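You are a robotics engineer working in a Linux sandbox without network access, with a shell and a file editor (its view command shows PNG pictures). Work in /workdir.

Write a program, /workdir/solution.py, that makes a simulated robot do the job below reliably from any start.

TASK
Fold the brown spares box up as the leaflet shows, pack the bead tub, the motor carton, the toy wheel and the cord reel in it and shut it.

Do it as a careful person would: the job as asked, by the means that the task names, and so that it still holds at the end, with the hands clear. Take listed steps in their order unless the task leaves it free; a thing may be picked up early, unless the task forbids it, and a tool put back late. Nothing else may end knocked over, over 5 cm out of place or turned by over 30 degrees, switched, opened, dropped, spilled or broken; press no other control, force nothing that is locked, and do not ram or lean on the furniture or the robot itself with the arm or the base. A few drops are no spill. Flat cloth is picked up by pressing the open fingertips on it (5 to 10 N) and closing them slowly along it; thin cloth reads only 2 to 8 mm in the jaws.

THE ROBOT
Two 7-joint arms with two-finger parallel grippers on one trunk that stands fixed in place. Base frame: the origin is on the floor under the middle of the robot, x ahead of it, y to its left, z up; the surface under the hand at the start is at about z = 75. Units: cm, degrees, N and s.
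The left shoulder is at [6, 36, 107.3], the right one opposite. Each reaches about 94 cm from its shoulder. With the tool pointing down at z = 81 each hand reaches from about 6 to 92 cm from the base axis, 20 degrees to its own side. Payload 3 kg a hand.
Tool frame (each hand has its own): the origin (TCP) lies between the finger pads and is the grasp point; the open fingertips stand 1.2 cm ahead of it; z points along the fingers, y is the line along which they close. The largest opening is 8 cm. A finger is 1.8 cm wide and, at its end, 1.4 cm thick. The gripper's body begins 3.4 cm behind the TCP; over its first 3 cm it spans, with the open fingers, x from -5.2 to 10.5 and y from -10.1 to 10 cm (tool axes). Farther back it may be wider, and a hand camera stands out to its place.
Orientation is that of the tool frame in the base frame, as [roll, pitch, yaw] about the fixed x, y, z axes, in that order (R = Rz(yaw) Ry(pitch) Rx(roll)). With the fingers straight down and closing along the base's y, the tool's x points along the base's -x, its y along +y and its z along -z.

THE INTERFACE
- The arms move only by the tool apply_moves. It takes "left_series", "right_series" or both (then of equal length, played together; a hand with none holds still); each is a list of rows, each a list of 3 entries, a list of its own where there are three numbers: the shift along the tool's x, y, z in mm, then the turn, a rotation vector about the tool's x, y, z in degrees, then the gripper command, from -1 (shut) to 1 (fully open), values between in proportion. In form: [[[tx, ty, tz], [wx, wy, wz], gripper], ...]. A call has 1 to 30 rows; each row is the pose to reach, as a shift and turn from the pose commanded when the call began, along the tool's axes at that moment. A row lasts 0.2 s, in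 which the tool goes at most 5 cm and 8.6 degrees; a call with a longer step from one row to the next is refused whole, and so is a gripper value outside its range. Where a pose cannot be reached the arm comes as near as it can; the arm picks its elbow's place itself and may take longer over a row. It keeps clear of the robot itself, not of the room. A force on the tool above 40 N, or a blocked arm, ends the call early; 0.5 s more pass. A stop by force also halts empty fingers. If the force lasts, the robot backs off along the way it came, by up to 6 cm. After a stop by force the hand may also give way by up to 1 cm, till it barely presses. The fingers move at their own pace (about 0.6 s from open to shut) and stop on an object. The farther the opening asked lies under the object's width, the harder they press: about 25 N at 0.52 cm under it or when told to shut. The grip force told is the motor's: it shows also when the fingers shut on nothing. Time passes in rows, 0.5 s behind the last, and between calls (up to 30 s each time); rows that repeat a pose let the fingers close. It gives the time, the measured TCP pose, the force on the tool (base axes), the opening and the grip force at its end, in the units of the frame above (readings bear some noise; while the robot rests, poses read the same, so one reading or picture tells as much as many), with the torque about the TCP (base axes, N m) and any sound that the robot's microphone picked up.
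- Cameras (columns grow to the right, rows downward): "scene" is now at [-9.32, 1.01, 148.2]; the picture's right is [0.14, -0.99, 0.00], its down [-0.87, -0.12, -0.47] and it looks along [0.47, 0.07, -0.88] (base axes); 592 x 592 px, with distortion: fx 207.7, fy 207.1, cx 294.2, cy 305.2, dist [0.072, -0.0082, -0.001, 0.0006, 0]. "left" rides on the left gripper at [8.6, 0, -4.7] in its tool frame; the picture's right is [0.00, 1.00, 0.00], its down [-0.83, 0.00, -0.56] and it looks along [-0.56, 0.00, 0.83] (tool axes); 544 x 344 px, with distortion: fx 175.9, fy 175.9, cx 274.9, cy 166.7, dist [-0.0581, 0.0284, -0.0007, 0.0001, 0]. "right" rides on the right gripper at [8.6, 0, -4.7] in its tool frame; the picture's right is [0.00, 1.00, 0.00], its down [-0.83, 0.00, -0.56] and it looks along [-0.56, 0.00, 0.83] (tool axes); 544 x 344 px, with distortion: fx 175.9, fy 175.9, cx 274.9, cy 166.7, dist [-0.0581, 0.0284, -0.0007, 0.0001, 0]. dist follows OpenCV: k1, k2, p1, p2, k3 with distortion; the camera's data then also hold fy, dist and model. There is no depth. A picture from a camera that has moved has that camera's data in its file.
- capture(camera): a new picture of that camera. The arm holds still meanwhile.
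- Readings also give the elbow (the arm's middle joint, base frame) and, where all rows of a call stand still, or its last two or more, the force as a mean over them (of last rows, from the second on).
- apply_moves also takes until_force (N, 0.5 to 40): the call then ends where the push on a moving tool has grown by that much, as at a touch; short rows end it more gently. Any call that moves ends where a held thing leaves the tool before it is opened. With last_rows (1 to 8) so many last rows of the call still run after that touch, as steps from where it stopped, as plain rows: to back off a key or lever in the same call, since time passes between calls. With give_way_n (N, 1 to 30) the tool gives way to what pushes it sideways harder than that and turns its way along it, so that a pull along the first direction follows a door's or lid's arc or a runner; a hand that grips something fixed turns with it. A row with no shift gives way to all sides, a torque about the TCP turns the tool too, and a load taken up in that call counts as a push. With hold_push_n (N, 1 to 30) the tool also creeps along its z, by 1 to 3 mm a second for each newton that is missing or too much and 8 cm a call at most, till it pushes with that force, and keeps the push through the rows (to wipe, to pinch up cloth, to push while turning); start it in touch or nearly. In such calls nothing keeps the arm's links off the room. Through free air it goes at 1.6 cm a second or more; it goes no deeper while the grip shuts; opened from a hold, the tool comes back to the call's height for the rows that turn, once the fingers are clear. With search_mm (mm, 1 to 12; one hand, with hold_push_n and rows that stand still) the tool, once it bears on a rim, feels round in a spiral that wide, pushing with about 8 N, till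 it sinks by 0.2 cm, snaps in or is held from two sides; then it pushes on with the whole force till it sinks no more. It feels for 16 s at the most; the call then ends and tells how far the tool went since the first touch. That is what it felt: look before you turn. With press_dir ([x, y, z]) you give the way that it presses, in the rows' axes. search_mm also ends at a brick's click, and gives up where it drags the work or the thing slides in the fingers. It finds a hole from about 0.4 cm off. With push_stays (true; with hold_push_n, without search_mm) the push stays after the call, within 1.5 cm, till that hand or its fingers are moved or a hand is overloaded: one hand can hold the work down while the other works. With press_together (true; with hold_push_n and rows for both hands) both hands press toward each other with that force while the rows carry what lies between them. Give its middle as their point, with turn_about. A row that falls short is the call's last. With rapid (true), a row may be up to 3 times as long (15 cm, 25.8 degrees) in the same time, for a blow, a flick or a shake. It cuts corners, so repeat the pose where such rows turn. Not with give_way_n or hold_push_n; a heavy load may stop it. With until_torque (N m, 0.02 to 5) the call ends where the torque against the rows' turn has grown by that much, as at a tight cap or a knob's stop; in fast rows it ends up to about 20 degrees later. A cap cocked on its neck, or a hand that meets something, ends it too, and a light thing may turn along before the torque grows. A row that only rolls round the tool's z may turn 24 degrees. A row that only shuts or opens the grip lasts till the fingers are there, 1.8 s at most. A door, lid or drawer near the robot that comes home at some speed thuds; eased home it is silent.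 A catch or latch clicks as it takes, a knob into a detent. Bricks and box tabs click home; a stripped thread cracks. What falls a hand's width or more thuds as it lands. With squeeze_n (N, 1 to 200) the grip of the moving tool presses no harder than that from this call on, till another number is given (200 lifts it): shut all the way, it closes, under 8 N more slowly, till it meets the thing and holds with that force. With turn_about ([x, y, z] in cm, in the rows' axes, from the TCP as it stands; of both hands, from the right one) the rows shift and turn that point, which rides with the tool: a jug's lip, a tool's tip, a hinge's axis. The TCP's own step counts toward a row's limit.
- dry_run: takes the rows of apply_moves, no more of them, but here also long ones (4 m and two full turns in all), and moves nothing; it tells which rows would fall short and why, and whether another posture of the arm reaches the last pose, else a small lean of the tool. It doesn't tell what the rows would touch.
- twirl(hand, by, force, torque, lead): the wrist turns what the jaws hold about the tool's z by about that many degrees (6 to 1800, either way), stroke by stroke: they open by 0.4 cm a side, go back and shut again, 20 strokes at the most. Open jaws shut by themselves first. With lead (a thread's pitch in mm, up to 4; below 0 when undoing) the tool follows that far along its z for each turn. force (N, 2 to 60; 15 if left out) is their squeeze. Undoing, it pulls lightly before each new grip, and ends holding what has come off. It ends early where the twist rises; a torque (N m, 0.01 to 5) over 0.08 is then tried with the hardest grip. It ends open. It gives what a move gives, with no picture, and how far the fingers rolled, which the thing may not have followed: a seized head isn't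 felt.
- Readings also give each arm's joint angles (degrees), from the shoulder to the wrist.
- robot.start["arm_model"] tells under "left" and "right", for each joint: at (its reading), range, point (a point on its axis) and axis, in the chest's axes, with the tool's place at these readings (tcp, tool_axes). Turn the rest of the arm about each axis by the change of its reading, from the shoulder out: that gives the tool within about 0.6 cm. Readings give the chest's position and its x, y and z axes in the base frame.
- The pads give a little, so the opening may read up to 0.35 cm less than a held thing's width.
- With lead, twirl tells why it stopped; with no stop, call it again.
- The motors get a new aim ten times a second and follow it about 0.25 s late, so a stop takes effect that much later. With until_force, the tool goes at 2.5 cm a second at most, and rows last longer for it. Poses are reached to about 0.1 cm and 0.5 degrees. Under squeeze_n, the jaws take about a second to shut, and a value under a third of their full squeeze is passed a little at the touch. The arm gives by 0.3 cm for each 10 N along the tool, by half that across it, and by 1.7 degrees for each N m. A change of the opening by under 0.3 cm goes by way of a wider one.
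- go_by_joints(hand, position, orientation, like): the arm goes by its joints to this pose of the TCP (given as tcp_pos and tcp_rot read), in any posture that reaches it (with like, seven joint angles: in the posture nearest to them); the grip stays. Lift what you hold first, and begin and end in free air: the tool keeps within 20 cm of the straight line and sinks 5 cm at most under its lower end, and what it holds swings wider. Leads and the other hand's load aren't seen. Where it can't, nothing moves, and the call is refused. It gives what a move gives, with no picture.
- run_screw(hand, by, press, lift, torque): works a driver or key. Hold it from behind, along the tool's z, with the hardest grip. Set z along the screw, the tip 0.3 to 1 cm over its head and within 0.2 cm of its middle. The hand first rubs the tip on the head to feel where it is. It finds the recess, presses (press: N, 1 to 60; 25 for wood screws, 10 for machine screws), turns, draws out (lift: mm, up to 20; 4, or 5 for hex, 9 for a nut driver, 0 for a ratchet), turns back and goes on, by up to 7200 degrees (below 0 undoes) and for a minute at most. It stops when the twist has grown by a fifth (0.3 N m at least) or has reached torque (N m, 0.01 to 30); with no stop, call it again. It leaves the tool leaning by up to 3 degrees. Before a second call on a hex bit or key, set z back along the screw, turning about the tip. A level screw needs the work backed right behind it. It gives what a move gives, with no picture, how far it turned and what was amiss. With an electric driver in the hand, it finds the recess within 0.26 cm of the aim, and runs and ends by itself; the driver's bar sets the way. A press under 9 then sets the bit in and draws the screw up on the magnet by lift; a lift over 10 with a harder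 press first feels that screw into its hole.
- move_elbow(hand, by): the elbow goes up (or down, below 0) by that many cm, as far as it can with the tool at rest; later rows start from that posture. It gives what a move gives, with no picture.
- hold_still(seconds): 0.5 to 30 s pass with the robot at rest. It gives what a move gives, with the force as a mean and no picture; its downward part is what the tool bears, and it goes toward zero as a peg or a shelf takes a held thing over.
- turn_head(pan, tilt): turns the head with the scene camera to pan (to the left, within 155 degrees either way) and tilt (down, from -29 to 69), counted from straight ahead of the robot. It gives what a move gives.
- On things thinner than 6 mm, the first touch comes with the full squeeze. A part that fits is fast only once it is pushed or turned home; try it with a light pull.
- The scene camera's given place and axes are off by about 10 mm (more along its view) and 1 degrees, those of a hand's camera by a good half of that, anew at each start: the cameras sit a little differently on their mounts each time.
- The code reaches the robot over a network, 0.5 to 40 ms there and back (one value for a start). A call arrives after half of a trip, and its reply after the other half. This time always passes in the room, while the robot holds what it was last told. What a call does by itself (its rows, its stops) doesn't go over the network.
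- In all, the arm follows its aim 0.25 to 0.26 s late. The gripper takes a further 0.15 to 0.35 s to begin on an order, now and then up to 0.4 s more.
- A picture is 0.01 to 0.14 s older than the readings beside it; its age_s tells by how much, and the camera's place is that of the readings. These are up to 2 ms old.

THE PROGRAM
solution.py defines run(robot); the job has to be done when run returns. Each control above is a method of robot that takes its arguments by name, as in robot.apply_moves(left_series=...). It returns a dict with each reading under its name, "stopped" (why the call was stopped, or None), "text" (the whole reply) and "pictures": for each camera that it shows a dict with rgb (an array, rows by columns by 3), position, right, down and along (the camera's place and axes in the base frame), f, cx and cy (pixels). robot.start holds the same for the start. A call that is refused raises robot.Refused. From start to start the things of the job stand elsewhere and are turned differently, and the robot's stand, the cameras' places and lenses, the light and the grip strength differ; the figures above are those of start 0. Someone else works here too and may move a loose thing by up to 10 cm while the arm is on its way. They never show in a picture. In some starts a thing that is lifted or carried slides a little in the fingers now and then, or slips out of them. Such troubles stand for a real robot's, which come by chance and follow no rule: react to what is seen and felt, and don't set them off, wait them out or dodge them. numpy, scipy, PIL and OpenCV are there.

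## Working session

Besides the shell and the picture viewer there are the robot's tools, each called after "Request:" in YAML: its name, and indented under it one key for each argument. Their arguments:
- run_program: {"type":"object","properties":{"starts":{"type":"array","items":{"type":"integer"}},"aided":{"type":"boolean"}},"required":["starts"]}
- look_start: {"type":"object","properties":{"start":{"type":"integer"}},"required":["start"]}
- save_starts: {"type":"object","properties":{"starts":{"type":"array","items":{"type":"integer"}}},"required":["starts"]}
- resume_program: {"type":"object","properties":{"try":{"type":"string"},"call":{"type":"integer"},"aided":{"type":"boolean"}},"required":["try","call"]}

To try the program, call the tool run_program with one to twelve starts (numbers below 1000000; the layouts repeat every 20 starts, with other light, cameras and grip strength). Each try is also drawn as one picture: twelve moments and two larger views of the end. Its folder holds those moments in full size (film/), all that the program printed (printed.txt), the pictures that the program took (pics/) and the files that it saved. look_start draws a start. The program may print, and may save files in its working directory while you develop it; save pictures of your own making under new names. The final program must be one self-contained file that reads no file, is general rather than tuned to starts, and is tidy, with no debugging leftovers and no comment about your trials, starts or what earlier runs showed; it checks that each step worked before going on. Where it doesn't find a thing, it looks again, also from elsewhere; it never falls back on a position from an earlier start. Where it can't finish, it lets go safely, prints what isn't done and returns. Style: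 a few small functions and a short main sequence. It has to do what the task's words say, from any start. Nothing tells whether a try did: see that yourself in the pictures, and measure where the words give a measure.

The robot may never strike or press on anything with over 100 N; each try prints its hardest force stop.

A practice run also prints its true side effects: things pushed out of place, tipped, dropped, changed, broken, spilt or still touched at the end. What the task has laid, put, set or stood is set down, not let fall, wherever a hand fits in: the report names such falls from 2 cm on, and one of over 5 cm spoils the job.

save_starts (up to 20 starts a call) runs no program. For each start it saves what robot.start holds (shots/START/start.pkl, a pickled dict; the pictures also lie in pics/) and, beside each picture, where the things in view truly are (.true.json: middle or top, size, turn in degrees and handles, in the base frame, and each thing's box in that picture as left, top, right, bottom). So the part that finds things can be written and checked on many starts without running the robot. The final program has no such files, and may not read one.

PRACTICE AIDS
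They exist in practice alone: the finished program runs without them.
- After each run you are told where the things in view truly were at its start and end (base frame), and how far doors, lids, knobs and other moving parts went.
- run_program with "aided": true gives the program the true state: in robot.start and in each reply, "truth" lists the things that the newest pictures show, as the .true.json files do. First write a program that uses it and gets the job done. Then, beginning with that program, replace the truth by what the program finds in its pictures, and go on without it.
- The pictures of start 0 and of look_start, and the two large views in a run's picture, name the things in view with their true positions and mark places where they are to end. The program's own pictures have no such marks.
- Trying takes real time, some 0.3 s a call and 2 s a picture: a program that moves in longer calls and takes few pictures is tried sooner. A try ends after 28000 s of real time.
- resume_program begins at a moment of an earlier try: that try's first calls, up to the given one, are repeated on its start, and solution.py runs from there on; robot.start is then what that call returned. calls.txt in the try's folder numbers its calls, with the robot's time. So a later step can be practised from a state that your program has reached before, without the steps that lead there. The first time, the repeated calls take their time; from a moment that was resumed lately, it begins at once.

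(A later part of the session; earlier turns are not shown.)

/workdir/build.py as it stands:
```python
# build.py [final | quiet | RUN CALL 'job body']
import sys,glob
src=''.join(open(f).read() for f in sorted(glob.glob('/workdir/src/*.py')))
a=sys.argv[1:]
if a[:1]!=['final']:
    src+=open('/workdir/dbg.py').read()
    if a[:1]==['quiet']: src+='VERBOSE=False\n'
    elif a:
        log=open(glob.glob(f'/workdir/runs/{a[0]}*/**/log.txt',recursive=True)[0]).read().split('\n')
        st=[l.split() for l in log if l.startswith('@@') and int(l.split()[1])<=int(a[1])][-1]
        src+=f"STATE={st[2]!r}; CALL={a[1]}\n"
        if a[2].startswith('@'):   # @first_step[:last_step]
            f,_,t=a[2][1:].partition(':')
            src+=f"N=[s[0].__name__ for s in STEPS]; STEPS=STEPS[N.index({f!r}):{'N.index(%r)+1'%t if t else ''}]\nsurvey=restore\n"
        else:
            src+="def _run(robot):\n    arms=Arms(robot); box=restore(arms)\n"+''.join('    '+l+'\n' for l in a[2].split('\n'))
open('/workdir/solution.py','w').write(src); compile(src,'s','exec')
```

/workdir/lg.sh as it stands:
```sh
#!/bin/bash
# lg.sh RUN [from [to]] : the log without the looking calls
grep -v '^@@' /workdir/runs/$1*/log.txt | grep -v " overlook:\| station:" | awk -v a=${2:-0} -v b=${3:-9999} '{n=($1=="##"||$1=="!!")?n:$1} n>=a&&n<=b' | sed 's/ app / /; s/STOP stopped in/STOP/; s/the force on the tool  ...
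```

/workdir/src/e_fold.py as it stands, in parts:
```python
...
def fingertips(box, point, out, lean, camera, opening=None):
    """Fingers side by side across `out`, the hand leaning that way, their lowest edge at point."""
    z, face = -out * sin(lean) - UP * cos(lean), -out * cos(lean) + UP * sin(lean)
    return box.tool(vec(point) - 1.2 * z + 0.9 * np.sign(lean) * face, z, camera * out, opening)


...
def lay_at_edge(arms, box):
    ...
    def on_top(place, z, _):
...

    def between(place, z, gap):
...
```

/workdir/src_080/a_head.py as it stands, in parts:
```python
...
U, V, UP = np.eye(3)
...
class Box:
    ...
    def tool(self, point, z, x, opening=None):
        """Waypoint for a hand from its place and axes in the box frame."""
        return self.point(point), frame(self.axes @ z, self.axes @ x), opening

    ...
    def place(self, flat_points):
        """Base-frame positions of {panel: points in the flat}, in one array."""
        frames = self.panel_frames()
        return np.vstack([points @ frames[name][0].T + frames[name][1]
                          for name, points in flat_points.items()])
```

```bash
cd /workdir && python3 - <<'EOF'
p='src/e_fold.py'; s=open(p).read()
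old="""        return {hand: [place.tool((0, v, z + 1.1), -UP, U, 4)]
                for hand, v in ((box.front_hand, -9), (box.lid_hand, 16))}
"""
assert old in s
s=s.replace(old,"""        return {hand: [fingertips(place, (0, 10 + 11 * end, z - 0.1), end * V, 0, 1, 2)]
                for hand, end in ((box.front_hand, -1), (box.lid_hand, 1))}
""")
open(p,'w').write(s)
EOF
grep -n -A20 "^def seat_tabs" src/e_fold.py; python3 build.py quiet
```

```text
215:def seat_tabs(arms, box):
216-    """Squeeze the double wall to bring the tabs over their slots, then press on its top."""
217-    hand = box.front_hand
218-    seat = lambda z, roll=0: box.tool((0, -7.82, z), -UP * cos(roll) - V * sin(roll), U, 0)
219-    arms.heard = ''
220-    for squeeze in (14, 18, 22, 22):
221-        arms.go(hand, *[seat(2.7)] * 6, speed=1.5, squeeze_n=squeeze)
222-        z = 2.0
223-        for roll in (2, 4, 6, 6, 8, 6):
224-            arms.go(hand, seat(z, roll), speed=1, turn=8, squeeze_n=4, load=True)
225-            if arms.heard.count('click') >= 2:
226-                return arms.grip(hand, 3)
227-            z -= min(0.25, 0.03 * (32 - arms.force(hand)[2]))
228-        arms.go(hand, seat(2.7), speed=3)
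229-    raise Stuck('the tabs did not click')
230-
231-
232-def roll_front(arms, box):
233-    """Roll the inner wall over the ears and lock it."""
234-    hand, gap = box.front_hand, 4.3
235-
```

Request:
run_program:
  starts: [138,120,139,131,134]
  aided: true

```text
start 138: the program ran to its end; ended at 563 s after 327 calls; force stops 1, the hardest at 40 N; side effects: none; picture: runs/091_start138/film.png
truly, at the start (base frame, cm): brown spares box middle [62.2, 15.9, 75.1], turned 132.0 degrees; bead tub middle [64.9, 44.4, 76.3], turned 0.0 degrees; brown spares box inside top [62.0, 15.8, 75.3], turned 132.0 degrees; motor carton middle [55.4, 48.5, 76.3], turned -93.0 degrees; toy wheel middle [60.1, -25.3, 76.0], turned -37.0 degrees; cord reel middle [51.5, -35.2, 76.3], turned -20.0 degrees; brown spares box right front ear middle [62.6, 31.5, 75.1], turned to -0.0 degrees (shut 90.0, open 0.0); brown spares box right side middle [54.6, 24.3, 75.1], turned to 0.0 degrees (shut 90.0, open 0.0); brown spares box left lid wing middle [53.0, -6.1, 75.1], turned to 0.0 degrees (shut 90.0, open 0.0); brown spares box left back ear middle [61.7, 0.3, 75.1], turned to 0.0 degrees (shut 90.0, open 0.0); brown spares box right back ear middle [46.6, 17.1, 75.1], turned to 0.0 degrees (shut 90.0, open 0.0); brown spares box left side middle [69.7, 7.5, 75.1], turned to -0.0 degrees (shut 90.0, open 0.0); brown spares box lid middle [46.4, 1.8, 75.1], turned to -0.0 degrees (shut 90.0, open 0.0); brown spares box front wall middle [70.2, 23.1, 75.1], turned to -0.0 degrees (shut 90.0, open 0.0); brown spares box wall top middle [72.4, 25.1, 75.1], turned to -0.0 degrees (shut 90.0, open 0.0); brown spares box back wall middle [54.1, 8.6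, 75.1], turned to -0.0 degrees (shut 90.0, open 0.0)
truly, at the end (base frame, cm): brown spares box middle [63.9, 5.3, 75.2], turned 179.0 degrees; bead tub middle [64.0, 49.0, 76.3], turned 0.0 degrees; brown spares box inside top [63.9, 5.2, 75.3], turned 179.0 degrees; motor carton middle [55.4, 48.5, 76.3], turned -93.0 degrees; toy wheel middle [62.2, -49.0, 76.0], turned -37.0 degrees; cord reel middle [52.3, -49.0, 76.3], turned -20.0 degrees; brown spares box wall top middle [64.0, 13.2, 80.5], turned to 79.5 degrees (shut 90.0, open 0.0); brown spares box inner wall middle [64.0, 12.8, 78.0], turned to 99.6 degrees (shut 90.0, open 0.0); brown spares box front wall middle [64.0, 13.5, 77.8], turned to 89.6 degrees (shut 90.0, open 0.0); brown spares box right front ear middle [58.3, 13.3, 77.9], turned to 89.6 degrees (shut 90.0, open 0.0); brown spares box lid middle [63.4, -15.8, 75.1], turned to 0.0 degrees (shut 90.0, open 0.0); brown spares box right side middle [55.2, 5.5, 77.8], turned to 88.8 degrees (shut 90.0, open 0.0); brown spares box lid flap middle [63.2, -25.6, 75.2], turned to 0.1 degrees (shut 90.0, open 0.0); brown spares box right lid wing middle [53.1, -15.9, 75.2], turned to 0.4 degrees (shut 90.0, open 0.0); brown spares box left side middle [72.6, 5.2, 77.8], turned to 88.8 degrees (shut 90.0, open 0.0); brown spares box right back ear middle [57.9, -2.4, 77.9], turned to 88.4 degrees (shut 90.0, open 0.0)
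truly, parts that move: brown spares box right front ear turns from 90 (shut) to 0 (open) degrees: -0 at the start, -19.9 to 150.4 on the way, 89.6 at the end; brown spares box right side turns from 90 (shut) to 0 (open) degrees: 0 at the start, -0.5 to 143.3 on the way, 88.8 at the end; brown spares box left lid wing turns from 90 (shut) to 0 (open) degrees: 0 at the start, 0 to 1.4 on the way, 1.1 at the end; brown spares box left back ear turns from 90 (shut) to 0 (open) degrees: 0 at the start, -9.4 to 150.5 on the way, 87.2 at the end; brown spares box right back ear turns from 90 (shut) to 0 (open) degrees: 0 at the start, -19.8 to 150.9 on the way, 88.4 at the end; brown spares box left side turns from 90 (shut) to 0 (open) degrees: -0 at the start, -0 to 140.6 on the way, 88.8 at the end; brown spares box lid turns from 90 (shut) to 0 (open) degrees: -0 at the start, -0 to 0.6 on the way, 0 at the end; brown spares box front wall turns from 90 (shut) to 0 (open) degrees: -0 at the start, -1.6 to 90.5 on the way, 89.6 at the end
97 lay_at_edge:595 app L[-1.9 7.9 1.5]f3w1.95 R[-15.2 25.4 1.5]f4w1.97 box=[59.2,9.7,75.1],150,0  STOP stopped in row 3 (right hand): the force on the tool passed its limit at 40 N (the readings are from after the stop); the commanded pose is now the measured one [20,36,7,118,-10,26,-67] [12,31,13,129,-18,22,-40]
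97 !! a hand met something
275 !! the left arm did not reach its pose
  short [-0.2  0.2 -1.5] 1.0 275 seat_tabs:753 app L[-0.2 -7.7 2.3]f1w3.02 WT=79.5 box=[63.9,5.3,75.1],179,0   [38,42,-16,108,9,34,17] ['stops so far: 1, the hardest at 40 N']
   every row is in reach every row is in reach [28.26, 20.95, 125.81] [30.8, -33.23, 128.24]
277 !! the left arm did not reach its pose
  short [ 0.2 -0.1  1.6] 1.0 277 let_go:525 app L[ 0.1 -7.3 5.7]f1w6.55 box=[63.8,5.4,75.2],179,0   [40,37,-17,108,8,38,18] ['stops so far: 1, the hardest at 40 N']
   every row is in reach every row is in reach [27.1, 21.56, 127.66] [30.8, -33.23, 128.24]
291 !! the inner wall is not between the fingers
307 !! the inner wall is not between the fingers
Stopped because the inner wall is not between the fingers. Not done: roll front, raise back, fold flap, turn lid to robot, fold wings, pack, turn lid aside, shut lid

start 120: the program crashed; ended at 504 s after 285 calls; force stops 1, the hardest at 40 N; side effects: spares front is still touched; spares inner is still touched; picture: runs/091_start120/film.png
truly, at the start (base frame, cm): brown spares box middle [47.1, 7.1, 75.1], turned -147.0 degrees; bead tub middle [51.6, 43.5, 76.3], turned 126.0 degrees; brown spares box inside top [47.2, 7.0, 75.3], turned -147.0 degrees; motor carton middle [50.9, 32.9, 76.3], turned -175.0 degrees; toy wheel middle [58.0, -34.1, 76.0], turned 44.0 degrees; cord reel middle [36.0, -24.1, 76.3], turned 169.0 degrees; brown spares box left front ear middle [50.8, 22.3, 75.1], turned to -0.0 degrees (shut 90.0, open 0.0); brown spares box inner wall middle [38.0, 21.2, 75.1], turned to -0.0 degrees (shut 90.0, open 0.0); brown spares box right lid wing middle [50.1, -16.5, 75.1], turned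 to 0.0 degrees (shut 90.0, open 0.0); brown spares box wall top middle [39.6, 18.7, 75.1], turned to -0.0 degrees (shut 90.0, open 0.0); brown spares box front wall middle [41.2, 16.2, 75.1], turned to -0.0 degrees (shut 90.0, open 0.0); brown spares box right back ear middle [43.4, -8.0, 75.1], turned to 0.0 degrees (shut 90.0, open 0.0); brown spares box lid middle [58.5, -10.7, 75.1], turned to 0.0 degrees (shut 90.0, open 0.0); brown spares box lid flap middle [63.9, -18.9, 75.1], turned to 0.0 degrees (shut 90.0, open 0.0); brown spares box back wall middle [53.0, -2.0, 75.1], turned to -0.0 degrees (shut 90.0, open 0.0); brown spares box left side middle [56.6, 13.2, 75.1], turned to -0.0 degrees (shut 90.0, open 0.0)
truly, at the end (base frame, cm): brown spares box middle [48.3, 6.3, 75.1], turned -177.0 degrees; bead tub middle [50.9, 49.2, 76.3], turned 126.0 degrees; brown spares box inside top [48.3, 6.2, 75.3], turned -177.0 degrees; motor carton middle [59.1, 53.0, 76.3], turned -175.0 degrees; toy wheel middle [58.8, -49.0, 76.0], turned 44.0 degrees; cord reel middle [43.2, -49.1, 76.3], turned 172.0 degrees; brown spares box front wall middle [47.8, 15.5, 77.6], turned to 67.3 degrees (shut 90.0, open 0.0); brown spares box inner wall middle [47.9, 13.8, 80.6], turned to 80.0 degrees (shut 90.0, open 0.0); brown spares box wall top middle [47.7, 16.4, 80.4], turned to 34.7 degrees (shut 90.0, open 0.0); brown spares box lid middle [49.4, -14.8, 75.2], turned to -0.0 degrees (shut 90.0, open 0.0); brown spares box right front ear middle [42.0, 13.9, 77.9], turned to 88.6 degrees (shut 90.0, open 0.0); brown spares box left front ear middle [53.7, 14.5, 78.0], turned to 88.3 degrees (shut 90.0, open 0.0); brown spares box lid flap middle [50.0, -24.6,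 75.2], turned to 0.1 degrees (shut 90.0, open 0.0); brown spares box right lid wing middle [39.2, -15.7, 75.2], turned to 0.5 degrees (shut 90.0, open 0.0); brown spares box left lid wing middle [59.7, -14.5, 75.2], turned to 1.1 degrees (shut 90.0, open 0.0); brown spares box right side middle [39.5, 5.8, 77.8], turned to 87.0 degrees (shut 90.0, open 0.0)
truly, parts that move: brown spares box left front ear turns from 90 (shut) to 0 (open) degrees: -0 at the start, -13.3 to 148.8 on the way, 88.3 at the end; brown spares box inner wall turns from 90 (shut) to 0 (open) degrees: -0 at the start, -0 to 125.2 on the way, 80 at the end; brown spares box right lid wing turns from 90 (shut) to 0 (open) degrees: 0 at the start, 0 to 0.6 on the way, 0.5 at the end; brown spares box wall top turns from 90 (shut) to 0 (open) degrees: -0 at the start, -0.2 to 62.3 on the way, 34.7 at the end; brown spares box front wall turns from 90 (shut) to 0 (open) degrees: -0 at the start, -1.6 to 90.5 on the way, 67.3 at the end; brown spares box right back ear turns from 90 (shut) to 0 (open) degrees: 0 at the start, -24.3 to 149.8 on the way, 88.4 at the end; brown spares box lid turns from 90 (shut) to 0 (open) degrees: 0 at the start, -0.1 to 0.7 on the way, -0 at the end; brown spares box lid flap turns from 90 (shut) to 0 (open) degrees: 0 at the start, 0 to 0.1 on the way, 0.1 at the end
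in stopped, 'a hand met something')
    ~~~~~~^^^^^^^^^^^^^^^^^^^^^^^^^^^^^^^^^^^^^^^^^^^^^^^^^^^^^^^^^^^^^^^^^^^^^^^^^^^^^
  File "solution.py", line 53, in expect
    raise Stuck(trouble)
<run_path>.Stuck: a hand met something

During handling of the above exception, another exception occurred:

Traceback (most recent call last):
  File "solution.py", line 1269, in run
    try: _run(LOG)
         ~~~~^^^^^
  File "solution.py", line 1168, in run
    box = perform(arms, box, *todo[0])
  File "solution.py", line 1257, in perform
    return _perform(arms,box,step,folds,tol)
  File "solution.py", line 1158, in perform
    let_go(arms)
    ~~~~~~^^^^^^
  File "solution.py", line 524, in let_go
    arms.grip(hand, min(arms.width(hand) + 3.5, 8))
    ~~~~~~~~~^^^^^^^^^^^^^^^^^^^^^^^^^^^^^^^^^^^^^^
  File "solution.py", line 444, in grip
    self.go(hand, (None, None, opening), squeeze_n=newtons)
    ~~~~~~~^^^^^^^^^^^^^^^^^^^^^^^^^^^^^^^^^^^^^^^^^^^^^^^^
  File "solution.py", line 438, in go
    return self.move({hand: path}, **options)
           ~~~~~~~~~^^^^^^^^^^^^^^^^^^^^^^^^^
  File "solution.py", line 417, in move
    stopped = self.note(self.robot.apply_moves(**series, **options), paths)
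                        ~~~~~~~~~~~~~~~~~~~~~~^^^^^^^^^^^^^^^^^^^^^
  File "solution.py", line 1203, in call
    line=f"{s.n} {f.f_code.co_name}:{f.f_lineno} {name[:3]} {' '.join(info.split())} {s.state()} {'HEARD'+heard if heard else ''} {'STOP '+r['stopped'][:110 if 'limit' not in r['stopped'] else 330] if r.get('stopped') else ''}"
                                                                                      ~~~~~~~^^
  File "solution.py", line 1192, in state
    new=' '.join(f'{k}={v}' for k,v in sorted(out.items()) if s.shown.get(k)!=v and not (v.lstrip('-').isdigit() and k in s.shown and abs(int(v)-int(s.shown[k]))<2))
  File "solution.py", line 1192, in <genexpr>
    new=' '.join(f'{k}={v}' for k,v in sorted(out.items()) if s.shown.get(k)!=v and not (v.lstrip('-').isdigit() and k in s.shown and abs(int(v)-int(s.shown[k]))<2))
                                                                                                                                                 ~~~^^^^^^^^^^^^
ValueError: invalid literal for int() with base 10: '62.3'

start 139: the program ran to its end; ended at 557 s after 324 calls; force stops 0; side effects: none; picture: runs/091_start139/film.png
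truly, at the start (base frame, cm): brown spares box middle [43.0, 5.1, 75.1], turned 178.0 degrees; bead tub middle [36.4, 36.9, 76.3], turned -175.0 degrees; brown spares box inside top [43.0, 4.9, 75.3], turned 178.0 degrees; motor carton middle [49.3, 29.7, 76.3], turned 25.0 degrees; toy wheel middle [61.4, -30.0, 76.0], turned -68.0 degrees; cord reel middle [35.8, -35.2, 76.3], turned -31.0 degrees; brown spares box inner wall middle [43.4, 21.8, 75.1], turned to -0.0 degrees (shut 90.0, open 0.0); brown spares box left front ear middle [54.6, 15.5, 75.1], turned to -0.0 degrees (shut 90.0, open 0.0); brown spares box wall top middle [43.3, 18.9, 75.1], turned to -0.0 degrees (shut 90.0, open 0.0); brown spares box front wall middle [43.3, 15.9, 75.1], turned to -0.0 degrees (shut 90.0, open 0.0); brown spares box left lid wing middle [52.6, -16.7, 75.1], turned to 0.0 degrees (shut 90.0, open 0.0); leaflet middle [73.6, 10.3, 88.3], turned -100.0 degrees; brown spares box left back ear middle [54.0, -6.0, 75.1], turned to 0.0 degrees (shut 90.0, open 0.0); brown spares box left side middle [54.3, 4.7, 75.1], turned to -0.0 degrees (shut 90.0, open 0.0); brown spares box right front ear middle [32.0, 16.1, 75.1], turned to -0.0 degrees (shut 90.0, open 0.0); brown spares box lid middle [42.4, -16.1, 75.1], turned to 0.0 degrees (shut 90.0, open 0.0)
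truly, at the end (base frame, cm): brown spares box middle [43.4, 5.8, 75.2], turned -179.0 degrees; bead tub middle [42.9, 49.0, 76.3], turned -174.0 degrees; brown spares box inside top [43.4, 5.6, 75.3], turned -179.0 degrees; motor carton middle [53.1, 49.0, 76.3], turned 25.0 degrees; toy wheel middle [59.0, -49.0, 76.0], turned -68.0 degrees; cord reel middle [42.9, -49.0, 76.3], turned -31.0 degrees; brown spares box wall top middle [43.3, 13.6, 80.5], turned to 78.8 degrees (shut 90.0, open 0.0); brown spares box inner wall middle [43.3, 13.2, 78.0], turned to 100.3 degrees (shut 90.0, open 0.0); brown spares box front wall middle [43.3, 13.9, 77.8], turned to 89.6 degrees (shut 90.0, open 0.0); brown spares box right front ear middle [37.5, 13.5, 77.9], turned to 89.6 degrees (shut 90.0, open 0.0); brown spares box lid middle [43.8, -15.4, 75.1], turned to 0.0 degrees (shut 90.0, open 0.0); brown spares box right side middle [34.7, 5.6, 77.8], turned to 88.8 degrees (shut 90.0, open 0.0); brown spares box lid flap middle [44.0, -25.2, 75.2], turned to 0.1 degrees (shut 90.0, open 0.0); brown spares box right lid wing middle [33.6, -15.9, 75.2], turned to 0.2 degrees (shut 90.0, open 0.0); brown spares box left side middle [52.1, 5.9, 77.8], turned to 88.8 degrees (shut 90.0, open 0.0); brown spares box right back ear middle [37.8, -2.2, 77.9], turned to 88.7 degrees (shut 90.0, open 0.0)
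truly, parts that move: brown spares box inner wall turns from 90 (shut) to 0 (open) degrees: -0 at the start, -0 to 124.2 on the way, 100.3 at the end; brown spares box left front ear turns from 90 (shut) to 0 (open) degrees: -0 at the start, -10 to 149.7 on the way, 89.6 at the end; brown spares box wall top turns from 90 (shut) to 0 (open) degrees: -0 at the start, -0.2 to 79.8 on the way, 78.8 at the end; brown spares box front wall turns from 90 (shut) to 0 (open) degrees: -0 at the start, -1 to 90.5 on the way, 89.6 at the end; brown spares box left lid wing turns from 90 (shut) to 0 (open) degrees: 0 at the start, 0 to 1.3 on the way, 1.1 at the end; brown spares box left back ear turns from 90 (shut) to 0 (open) degrees: 0 at the start, -10.2 to 149.8 on the way, 87.5 at the end; brown spares box left side turns from 90 (shut) to 0 (open) degrees: -0 at the start, -0 to 141 on the way, 88.8 at the end; brown spares box right front ear turns from 90 (shut) to 0 (open) degrees: -0 at the start, -21 to 149.4 on the way, 89.6 at the end
272 !! the left arm did not reach its pose
  short [-0.2  0.1 -1.1] 2.0 272 seat_tabs:753 app L[-0.2 -7.7 2.3]f1w3.04 WT=78.9 box=[43.4,5.8,75.1],-179,0   [72,26,-33,145,36,19,8] []
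   every row is in reach every row is in reach [16.37, 18.27, 132.32] [20.78, -27.54, 135.07]
274 !! the left arm did not reach its pose
  short [0.1 0.1 0.9] 1.0 274 let_go:525 app L[-0. -7.2 6.4]f1w6.53 WT=78.8   [81,20,-44,147,26,24,16] []
   every row is in reach every row is in reach [13.9, 20.73, 135.15] [20.93, -27.65, 135.09]
288 !! the inner wall is not between the fingers
304 !! the inner wall is not between the fingers
Stopped because the inner wall is not between the fingers. Not done: roll front, raise back, fold flap, turn lid to robot, fold wings, pack, turn lid aside, shut lid

start 131: the program ran to its end; ended at 560 s after 325 calls; force stops 0; side effects: none; picture: runs/091_start131/film.png
truly, at the start (base frame, cm): brown spares box middle [55.9, -7.4, 75.1], turned -18.0 degrees; bead tub middle [55.6, 40.2, 76.3], turned 173.0 degrees; brown spares box inside top [55.9, -7.2, 75.3], turned -18.0 degrees; motor carton middle [46.1, 26.1, 76.3], turned 65.0 degrees; toy wheel middle [49.9, -43.4, 76.0], turned -94.0 degrees; cord reel middle [39.4, -24.0, 76.3], turned 57.0 degrees; brown spares box right front ear middle [63.2, -21.1, 75.1], turned to -0.0 degrees (shut 90.0, open 0.0); brown spares box inner wall middle [50.6, -23.3, 75.1], turned to -0.0 degrees (shut 90.0, open 0.0); brown spares box left lid wing middle [52.9, 16.2, 75.1], turned to 0.0 degrees (shut 90.0, open 0.0); brown spares box wall top middle [51.6, -20.5, 75.1], turned to -0.0 degrees (shut 90.0, open 0.0); brown spares box front wall middle [52.5, -17.7, 75.1], turned to -0.0 degrees (shut 90.0, open 0.0); brown spares box lid flap middle [65.6, 22.0, 75.1], turned to 0.0 degrees (shut 90.0, open 0.0); brown spares box lid middle [62.5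, 12.7, 75.1], turned to 0.0 degrees (shut 90.0, open 0.0); brown spares box right side middle [66.6, -10.9, 75.1], turned to -0.0 degrees (shut 90.0, open 0.0); brown spares box left back ear middle [48.5, 6.4, 75.1], turned to 0.0 degrees (shut 90.0, open 0.0); brown spares box left front ear middle [41.8, -14.1, 75.1], turned to -0.0 degrees (shut 90.0, open 0.0)
truly, at the end (base frame, cm): brown spares box middle [53.8, -5.8, 75.2], turned -2.0 degrees; bead tub middle [54.8, 48.7, 76.3], turned 172.0 degrees; brown spares box inside top [53.8, -5.6, 75.3], turned -2.0 degrees; motor carton middle [45.2, 49.0, 76.3], turned 66.0 degrees; toy wheel middle [51.0, -48.9, 76.0], turned -94.0 degrees; cord reel middle [58.8, -53.0, 76.3], turned 57.0 degrees; brown spares box wall top middle [53.4, -13.6, 80.5], turned to 79.4 degrees (shut 90.0, open 0.0); brown spares box inner wall middle [53.4, -13.3, 78.0], turned to 99.7 degrees (shut 90.0, open 0.0); brown spares box front wall middle [53.4, -14.0, 77.8], turned to 89.6 degrees (shut 90.0, open 0.0); brown spares box left front ear middle [47.7, -13.4, 77.9], turned to 89.6 degrees (shut 90.0, open 0.0); brown spares box lid middle [54.7, 15.3, 75.1], turned to 0.0 degrees (shut 90.0, open 0.0); brown spares box left side middle [45.1, -5.4, 77.8], turned to 88.9 degrees (shut 90.0, open 0.0); brown spares box lid flap middle [55.1, 25.1, 75.2], turned to 0.2 degrees (shut 90.0, open 0.0); brown spares box left lid wing middle [44.4, 16.1, 75.2], turned to 0.4 degrees (shut 90.0, open 0.0); brown spares box right side middle [62.4, -6.2, 77.8], turned to 88.9 degrees (shut 90.0, open 0.0); brown spares box left back ear middle [48.3, 2.4, 77.9], turned to 88.1 degrees (shut 90.0, open 0.0)
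truly, parts that move: brown spares box right front ear turns from 90 (shut) to 0 (open) degrees: -0 at the start, -12.3 to 149.6 on the way, 89.6 at the end; brown spares box inner wall turns from 90 (shut) to 0 (open) degrees: -0 at the start, -0 to 124.8 on the way, 99.7 at the end; brown spares box left lid wing turns from 90 (shut) to 0 (open) degrees: 0 at the start, 0 to 0.5 on the way, 0.4 at the end; brown spares box wall top turns from 90 (shut) to 0 (open) degrees: -0 at the start, -0.2 to 80.6 on the way, 79.4 at the end; brown spares box front wall turns from 90 (shut) to 0 (open) degrees: -0 at the start, -0.5 to 90.5 on the way, 89.6 at the end; brown spares box lid flap turns from 90 (shut) to 0 (open) degrees: 0 at the start, 0 to 0.2 on the way, 0.2 at the end; brown spares box lid turns from 90 (shut) to 0 (open) degrees: 0 at the start, 0 to 0.1 on the way, 0 at the end; brown spares box right side turns from 90 (shut) to 0 (open) degrees: -0 at the start, -0 to 142.1 on the way, 88.9 at the end
273 !! the right arm did not reach its pose
  short [-0.1 -0.2 -1.2] 2.0 273 seat_tabs:753 app R[-0.1 -7.7 2.3]f0w3.01 WT=79.6 box=[53.7,-5.8,75.1],-3,0   [48,31,-20,129,10,25,24] []
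   every row is in reach every row is in reach [27.67, 33.79, 131.49] [23.7, -20.83, 130.26]
277 !! the right arm did not reach its pose
  short [0.  0.  1.2] 1.0 277 let_go:525 app R[-0. -7.1 6.1]f0w6.50 WT=79.5 box=[53.8,-5.8,75.1],-2,0   [51,26,-23,129,6,31,27] []
   every row is in reach every row is in reach [24.03, 34.2, 134.45] [21.47, -22.07, 132.4]
289 !! the inner wall is not between the fingers
305 !! the inner wall is not between the fingers
Stopped because the inner wall is not between the fingers. Not done: roll front, raise back, fold flap, turn lid to robot, fold wings, pack, turn lid aside, shut lid

start 134: the program ran to its end; ended at 204 s after 165 calls; force stops 3, the hardest at 40 N; side effects: none; picture: runs/091_start134/film.png
truly, at the start (base frame, cm): brown spares box middle [53.2, 8.8, 75.1], turned 134.0 degrees; bead tub middle [43.8, 41.8, 76.3], turned 68.0 degrees; brown spares box inside top [53.0, 8.7, 75.3], turned 134.0 degrees; motor carton middle [52.9, 38.1, 76.3], turned 40.0 degrees; toy wheel middle [41.3, -27.0, 76.0], turned -117.0 degrees; cord reel middle [63.8, -29.6, 76.3], turned 22.0 degrees; brown spares box left back ear middle [53.2, -6.8, 75.1], turned to 0.0 degrees (shut 90.0, open 0.0); brown spares box left side middle [61.0, 0.6, 75.1], turned to -0.0 degrees (shut 90.0, open 0.0); brown spares box left lid wing middle [44.8, -13.5, 75.1], turned to 0.0 degrees (shut 90.0, open 0.0); leaflet middle [86.9, -5.9, 88.3], turned -85.0 degrees; brown spares box right front ear middle [53.1, 24.4, 75.1], turned to -0.0 degrees (shut 90.0, open 0.0); brown spares box inner wall middle [65.3, 20.4, 75.1], turned to -0.0 degrees (shut 90.0, open 0.0); brown spares box wall top middle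 [63.1, 18.4, 75.1], turned to -0.0 degrees (shut 90.0, open 0.0); brown spares box front wall middle [61.0, 16.3, 75.1], turned to -0.0 degrees (shut 90.0, open 0.0); brown spares box back wall middle [45.4, 1.3, 75.1], turned to -0.0 degrees (shut 90.0, open 0.0); brown spares box left front ear middle [68.7, 8.1, 75.1], turned to -0.0 degrees (shut 90.0, open 0.0)
truly, at the end (base frame, cm): brown spares box middle [47.6, 5.9, 75.1], turned 170.0 degrees; bead tub middle [41.0, 46.8, 76.3], turned 62.0 degrees; brown spares box inside top [47.5, 5.7, 75.3], turned 170.0 degrees; motor carton middle [52.6, 48.6, 76.3], turned 41.0 degrees; toy wheel middle [43.2, -49.0, 76.0], turned -117.0 degrees; cord reel middle [59.0, -49.2, 76.3], turned 22.0 degrees; brown spares box lid middle [44.0, -15.0, 75.1], turned to 0.0 degrees (shut 90.0, open 0.0); brown spares box front wall middle [49.4, 16.6, 75.2], turned to 0.0 degrees (shut 90.0, open 0.0); brown spares box wall top middle [49.9, 19.5, 75.2], turned to -0.0 degrees (shut 90.0, open 0.0); brown spares box right front ear middle [38.2, 18.4, 75.2], turned to 0.0 degrees (shut 90.0, open 0.0); brown spares box inner wall middle [50.4, 22.4, 75.2], turned to -0.0 degrees (shut 90.0, open 0.0); brown spares box lid flap middle [42.4, -24.7, 75.2], turned to 0.2 degrees (shut 90.0, open 0.0); brown spares box left lid wing middle [54.1, -17.0, 75.2], turned to 0.3 degrees (shut 90.0, open 0.0); brown spares box right lid wing middle [33.9, -13.6, 75.2], turned to 0.2 degrees (shut 90.0, open 0.0); brown spares box back wall middle [45.7, -4.8, 75.1], turned to -0.0 degrees (shut 90.0, open 0.0); brown spares box right side middle [36.4, 7.8, 75.2], turned to 0.2 degrees (shut 90.0, open 0.0)
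truly, parts that move: brown spares box left back ear turns from 90 (shut) to 0 (open) degrees: 0 at the start, 0 to 0.1 on the way, 0.1 at the end; brown spares box left side turns from 90 (shut) to 0 (open) degrees: -0 at the start, -0 to 0.2 on the way, 0.2 at the end; brown spares box left lid wing turns from 90 (shut) to 0 (open) degrees: 0 at the start, 0 to 0.3 on the way, 0.3 at the end; brown spares box right front ear turns from 90 (shut) to 0 (open) degrees: -0 at the start, -0 to -0 on the way, 0 at the end; brown spares box inner wall turns from 90 (shut) to 0 (open) degrees: -0 at the start, -0 to -0 on the way, -0 at the end; brown spares box wall top turns from 90 (shut) to 0 (open) degrees: -0 at the start, -0 to -0 on the way, -0 at the end; brown spares box front wall turns from 90 (shut) to 0 (open) degrees: -0 at the start, -0 to -0 on the way, 0 at the end; brown spares box back wall turns from 90 (shut) to 0 (open) degrees: -0 at the start, -0 to -0 on the way, -0 at the end
105 lay_at_edge:595 app L[1.3 1.6 1.5]f2w1.95 R[-4.9 22.7 1.5]f2w1.98 box=[51.9,7.8,75.1],140,0  STOP stopped in row 2 (right hand): the force on the tool passed its limit at 40 N (the readings are from after the stop); the commanded pose is now the measured one [25,30,5,130,-7,20,-83] [13,23,17,147,-33,12,0]
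105 !! a hand met something
127 lay_at_edge:595 app L[3.6 4. 1.5]f2w2.02 R[-9.8 21.7 1.5]f1w2.01 box=[48.7,6.3,75.1],161,0  STOP stopped in row 2 (right hand): the force on the tool passed its limit at 40 N (the readings are from after the stop); the commanded pose is now the measured one [32,28,2,136,-4,17,-53] [-1,26,22,143,-36,16,-34]
127 !! a hand met something
149 lay_at_edge:595 app L[2.6 0.1 1.5]f1w2.03 R[-4.1 21.1 1.5]f1w2.03 box=[47.6,5.9,75.1],170,0  STOP stopped in row 1 (right hand): the force on the tool passed its limit at 40 N (the readings are from after the stop); the commanded pose is now the measured one [25,28,9,136,-14,17,-45] [9,25,14,143,-25,14,-43]
149 !! a hand met something
Stopped because a hand met something. Not done: start far crease, raise near side, raise far side, fold front ears, fold back ears, raise front, roll front, raise back, fold flap, turn lid to robot, fold wings, pack, turn lid aside, shut lid
```

```bash
cd /workdir && sed -i "s/abs(int(v)-int(s.shown\[k\]))<2/abs(float(v)-float(s.shown[k]))<2/" dbg.py && W=170 ./lg.sh 091_start120 276 | grep -v vote | sed 's/\[[-0-9,]*\]//g'; echo; W=200 ./lg.sh 091_start134 98 106 | grep -v vote;  W=200 ./lg.sh 091_start134 119 128 | grep -v vote; echo; W=150 ./lg.sh 091_start138 264 276 | sed 's/\[[-0-9,]*\]//g'
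```

```text
276 crease_inner_wall:739 L[ -0.2 -12.7 12. ]f1w4.27 box=[48.3,5.8,75.2],-177,0 
277 roll_front:774 L[ 0. -18.9 7.4]f1w4.27 box=[48.3,5.8,75.1],-177,0 
278 roll_front:775 L[-0.1 -7.6 6. ]f4w4.27 FW=90 IW=94 LFE=90 RFE=90 WT=10 
279 roll_front:775 L[-0.1 -7.4 3.9]f15w1.58 IW=125 WT=39 box=[48.3,5.8,75.2],-177,0 
280 roll_front:776 R[ 0.1 21.6 4.2]f1w7.96 IW=123 WT=47 box=[48.3,5.9,75.2],-177,0 
281 seat_tabs:748 L[-0.1 -7.9 3.2]f15w0.86 IW=121 WT=59 
282 seat_tabs:751 L[-0.2 -7.9 3. ]f28w0.90 box=[48.3,5.9,75.1],-177,0 
283 seat_tabs:751 L[-0.2 -7.9 2.9]f29w0.96 IW=119 WT=60.3 
284 seat_tabs:751 L[-0.2 -7.8 2.5]f3w1.09 IW=117 WT=62.3 STOP row 2 (left hand): the force on the tool passed its limit at 40 N (the readings are from after the stop); th
!! a hand met something

99 lay_at_edge:590 L[ 0.1 -1. 15. ]f1w1.97 R[-0. 21.1 15.1]f1w1.99 [15,15,14,128,-6,38,-104] [15,-1,28,149,0,32,0]
100 lay_at_edge:591 L[ 0.2 -1. 2.1]f1w1.97 R[ 0. 21.2 2.3]f1w1.99 [18,32,10,126,-13,23,-98] [22,22,16,146,-27,14,20]
101 lay_at_edge:592 L[ 0. -1. 1.5]f9w1.97 R[-0. 21.1 1.5]f6w2.00 [18,33,9,125,-13,23,-98] [23,24,15,145,-28,13,20]
102 lay_at_edge:593 L[ 0. -1. 1.5]f9w1.97 R[-0. 21.1 1.5]f6w2.00 [18,33,9,125,-13,23,-98] [23,24,15,145,-28,13,20]
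103 lay_at_edge:595 L[ 0.5 -0.1 1.5]f7w1.97 R[-1.9 21.8 1.5]f8w1.95 box=[52.8,8.4,75.1],136,0 [20,32,8,127,-12,22,-92] [19,24,16,146,-30,12,13]
104 lay_at_edge:595 L[1. 0.9 1.5]f8w1.95 R[-3.9 22.4 1.5]f6w1.97 box=[52.4,8.0,75.1],139,0 [23,31,7,129,-10,20,-85] [15,23,17,147,-32,12,5]
105 lay_at_edge:595 L[1.3 1.6 1.5]f2w1.95 R[-4.9 22.7 1.5]f2w1.98 box=[51.9,7.8,75.1],140,0 STOP row 2 (right hand): the force on the tool passed its limit at 40 N (the readings are from after the sto
!! a hand met something
106 let_go:524 L[1.3 1.5 1.5]f1w5.49 box=[51.9,7.9,75.1],141,0 [25,30,5,130,-7,20,-83]
119 lay_at_edge:592 L[ 0. -1. 1.5]f7w2.01 R[-0. 21. 1.5]f4w2.01 [20,32,9,127,-13,22,-90] [20,23,14,147,-28,12,10]
120 lay_at_edge:593 L[ 0. -1. 1.5]f6w2.01 R[-0. 21. 1.5]f4w2.01 [20,32,9,127,-13,22,-90] [20,23,14,147,-28,12,10]
121 lay_at_edge:595 L[ 0.5 -0.5 1.5]f6w1.98 R[-1.4 21.6 1.5]f9w2.02 box=[51.5,7.7,75.1],143,0 [22,31,8,128,-12,21,-85] [17,23,15,148,-30,11,4]
122 lay_at_edge:595 L[1. 0.3 1.5]f11w2.01 R[-3.1 22.1 1.5]f10w2.00 box=[51.1,7.3,75.1],145,0 [23,30,7,130,-10,20,-79] [13,23,16,148,-31,12,-3]
123 lay_at_edge:595 L[1.7 1.1 1.5]f9w1.97 R[-4.5 22.3 1.5]f14w1.99 box=[50.6,7.2,75.1],148,0 [25,30,6,131,-9,19,-74] [10,23,17,147,-33,12,-9]
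124 lay_at_edge:595 L[2.2 1.9 1.5]f9w1.97 R[-6.1 22.4 1.5]f15w2.02 box=[50.1,6.9,75.1],152,0 [27,29,5,132,-8,19,-68] [7,24,18,146,-34,13,-16]
125 lay_at_edge:595 L[2.8 2.7 1.5]f9w1.97 R[-7.5 22.3 1.5]f11w1.96 box=[49.5,6.7,75.1],156,0 [29,28,4,134,-6,18,-62] [4,24,20,145,-35,14,-23]
126 lay_at_edge:595 L[3.3 3.5 1.5]f8w1.97 R[-8.8 22. 1.5]f11w1.96 box=[49.1,6.5,75.1],159,0 [31,28,3,135,-5,17,-57] [1,25,21,144,-36,15,-29]
127 lay_at_edge:595 L[3.6 4. 1.5]f2w2.02 R[-9.8 21.7 1.5]f1w2.01 box=[48.7,6.3,75.1],161,0 STOP row 2 (right hand): the force on the tool passed its limit at 40 N (the readings are from after the stop
!! a hand met something
128 let_go:524 L[3.6 4. 1.5]f2w5.50 [32,27,2,136,-4,17,-53]

264 roll_front:774 L[ -0.1 -19. 7.7]f1w4.25 box=[63.8,5.6,75.1],179,0 
265 roll_front:775 L[ 0. -7.6 6.2]f4w4.25 FW=90 IW=90 LFE=91 RFE=90 WT=10 
266 roll_front:775 L[-0.1 -7.4 4.5]f20w1.92 IW=123 WT=31 
267 roll_front:776 R[ 0.1 21.4 4.2]f1w7.99 WT=42 
268 seat_tabs:748 L[-0.2 -8. 3.4]f13w0.91 IW=121 WT=57 
269 seat_tabs:751 L[-0. -7.8 2.5]f13w1.09 box=[63.8,5.5,75.1],179,0 
270 seat_tabs:751 L[-0.1 -7.8 2.5]f16w1.00 IW=119 WT=60.1 
271 seat_tabs:751 L[-0.2 -7.8 2.4]f21w1.05 IW=114 WT=66.0 
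272 seat_tabs:751 L[-0.2 -7.8 2.4]f23w1.06 IW=111 WT=69.4 
273 seat_tabs:751 L[-0.2 -7.8 2.3]f28w1.07 IW=104 WT=76.6 
274 seat_tabs:751 L[-0.2 -7.7 2.3]f29w1.19 IW=99 WT=80.4 HEARD click, click 
275 seat_tabs:753 L[-0.2 -7.7 2.3]f1w3.02 WT=79.5 box=[63.9,5.3,75.1],179,0 
!! the left arm did not reach its pose
276 let_go:524 L[-0.2 -7.7 2.3]f1w6.55 
```

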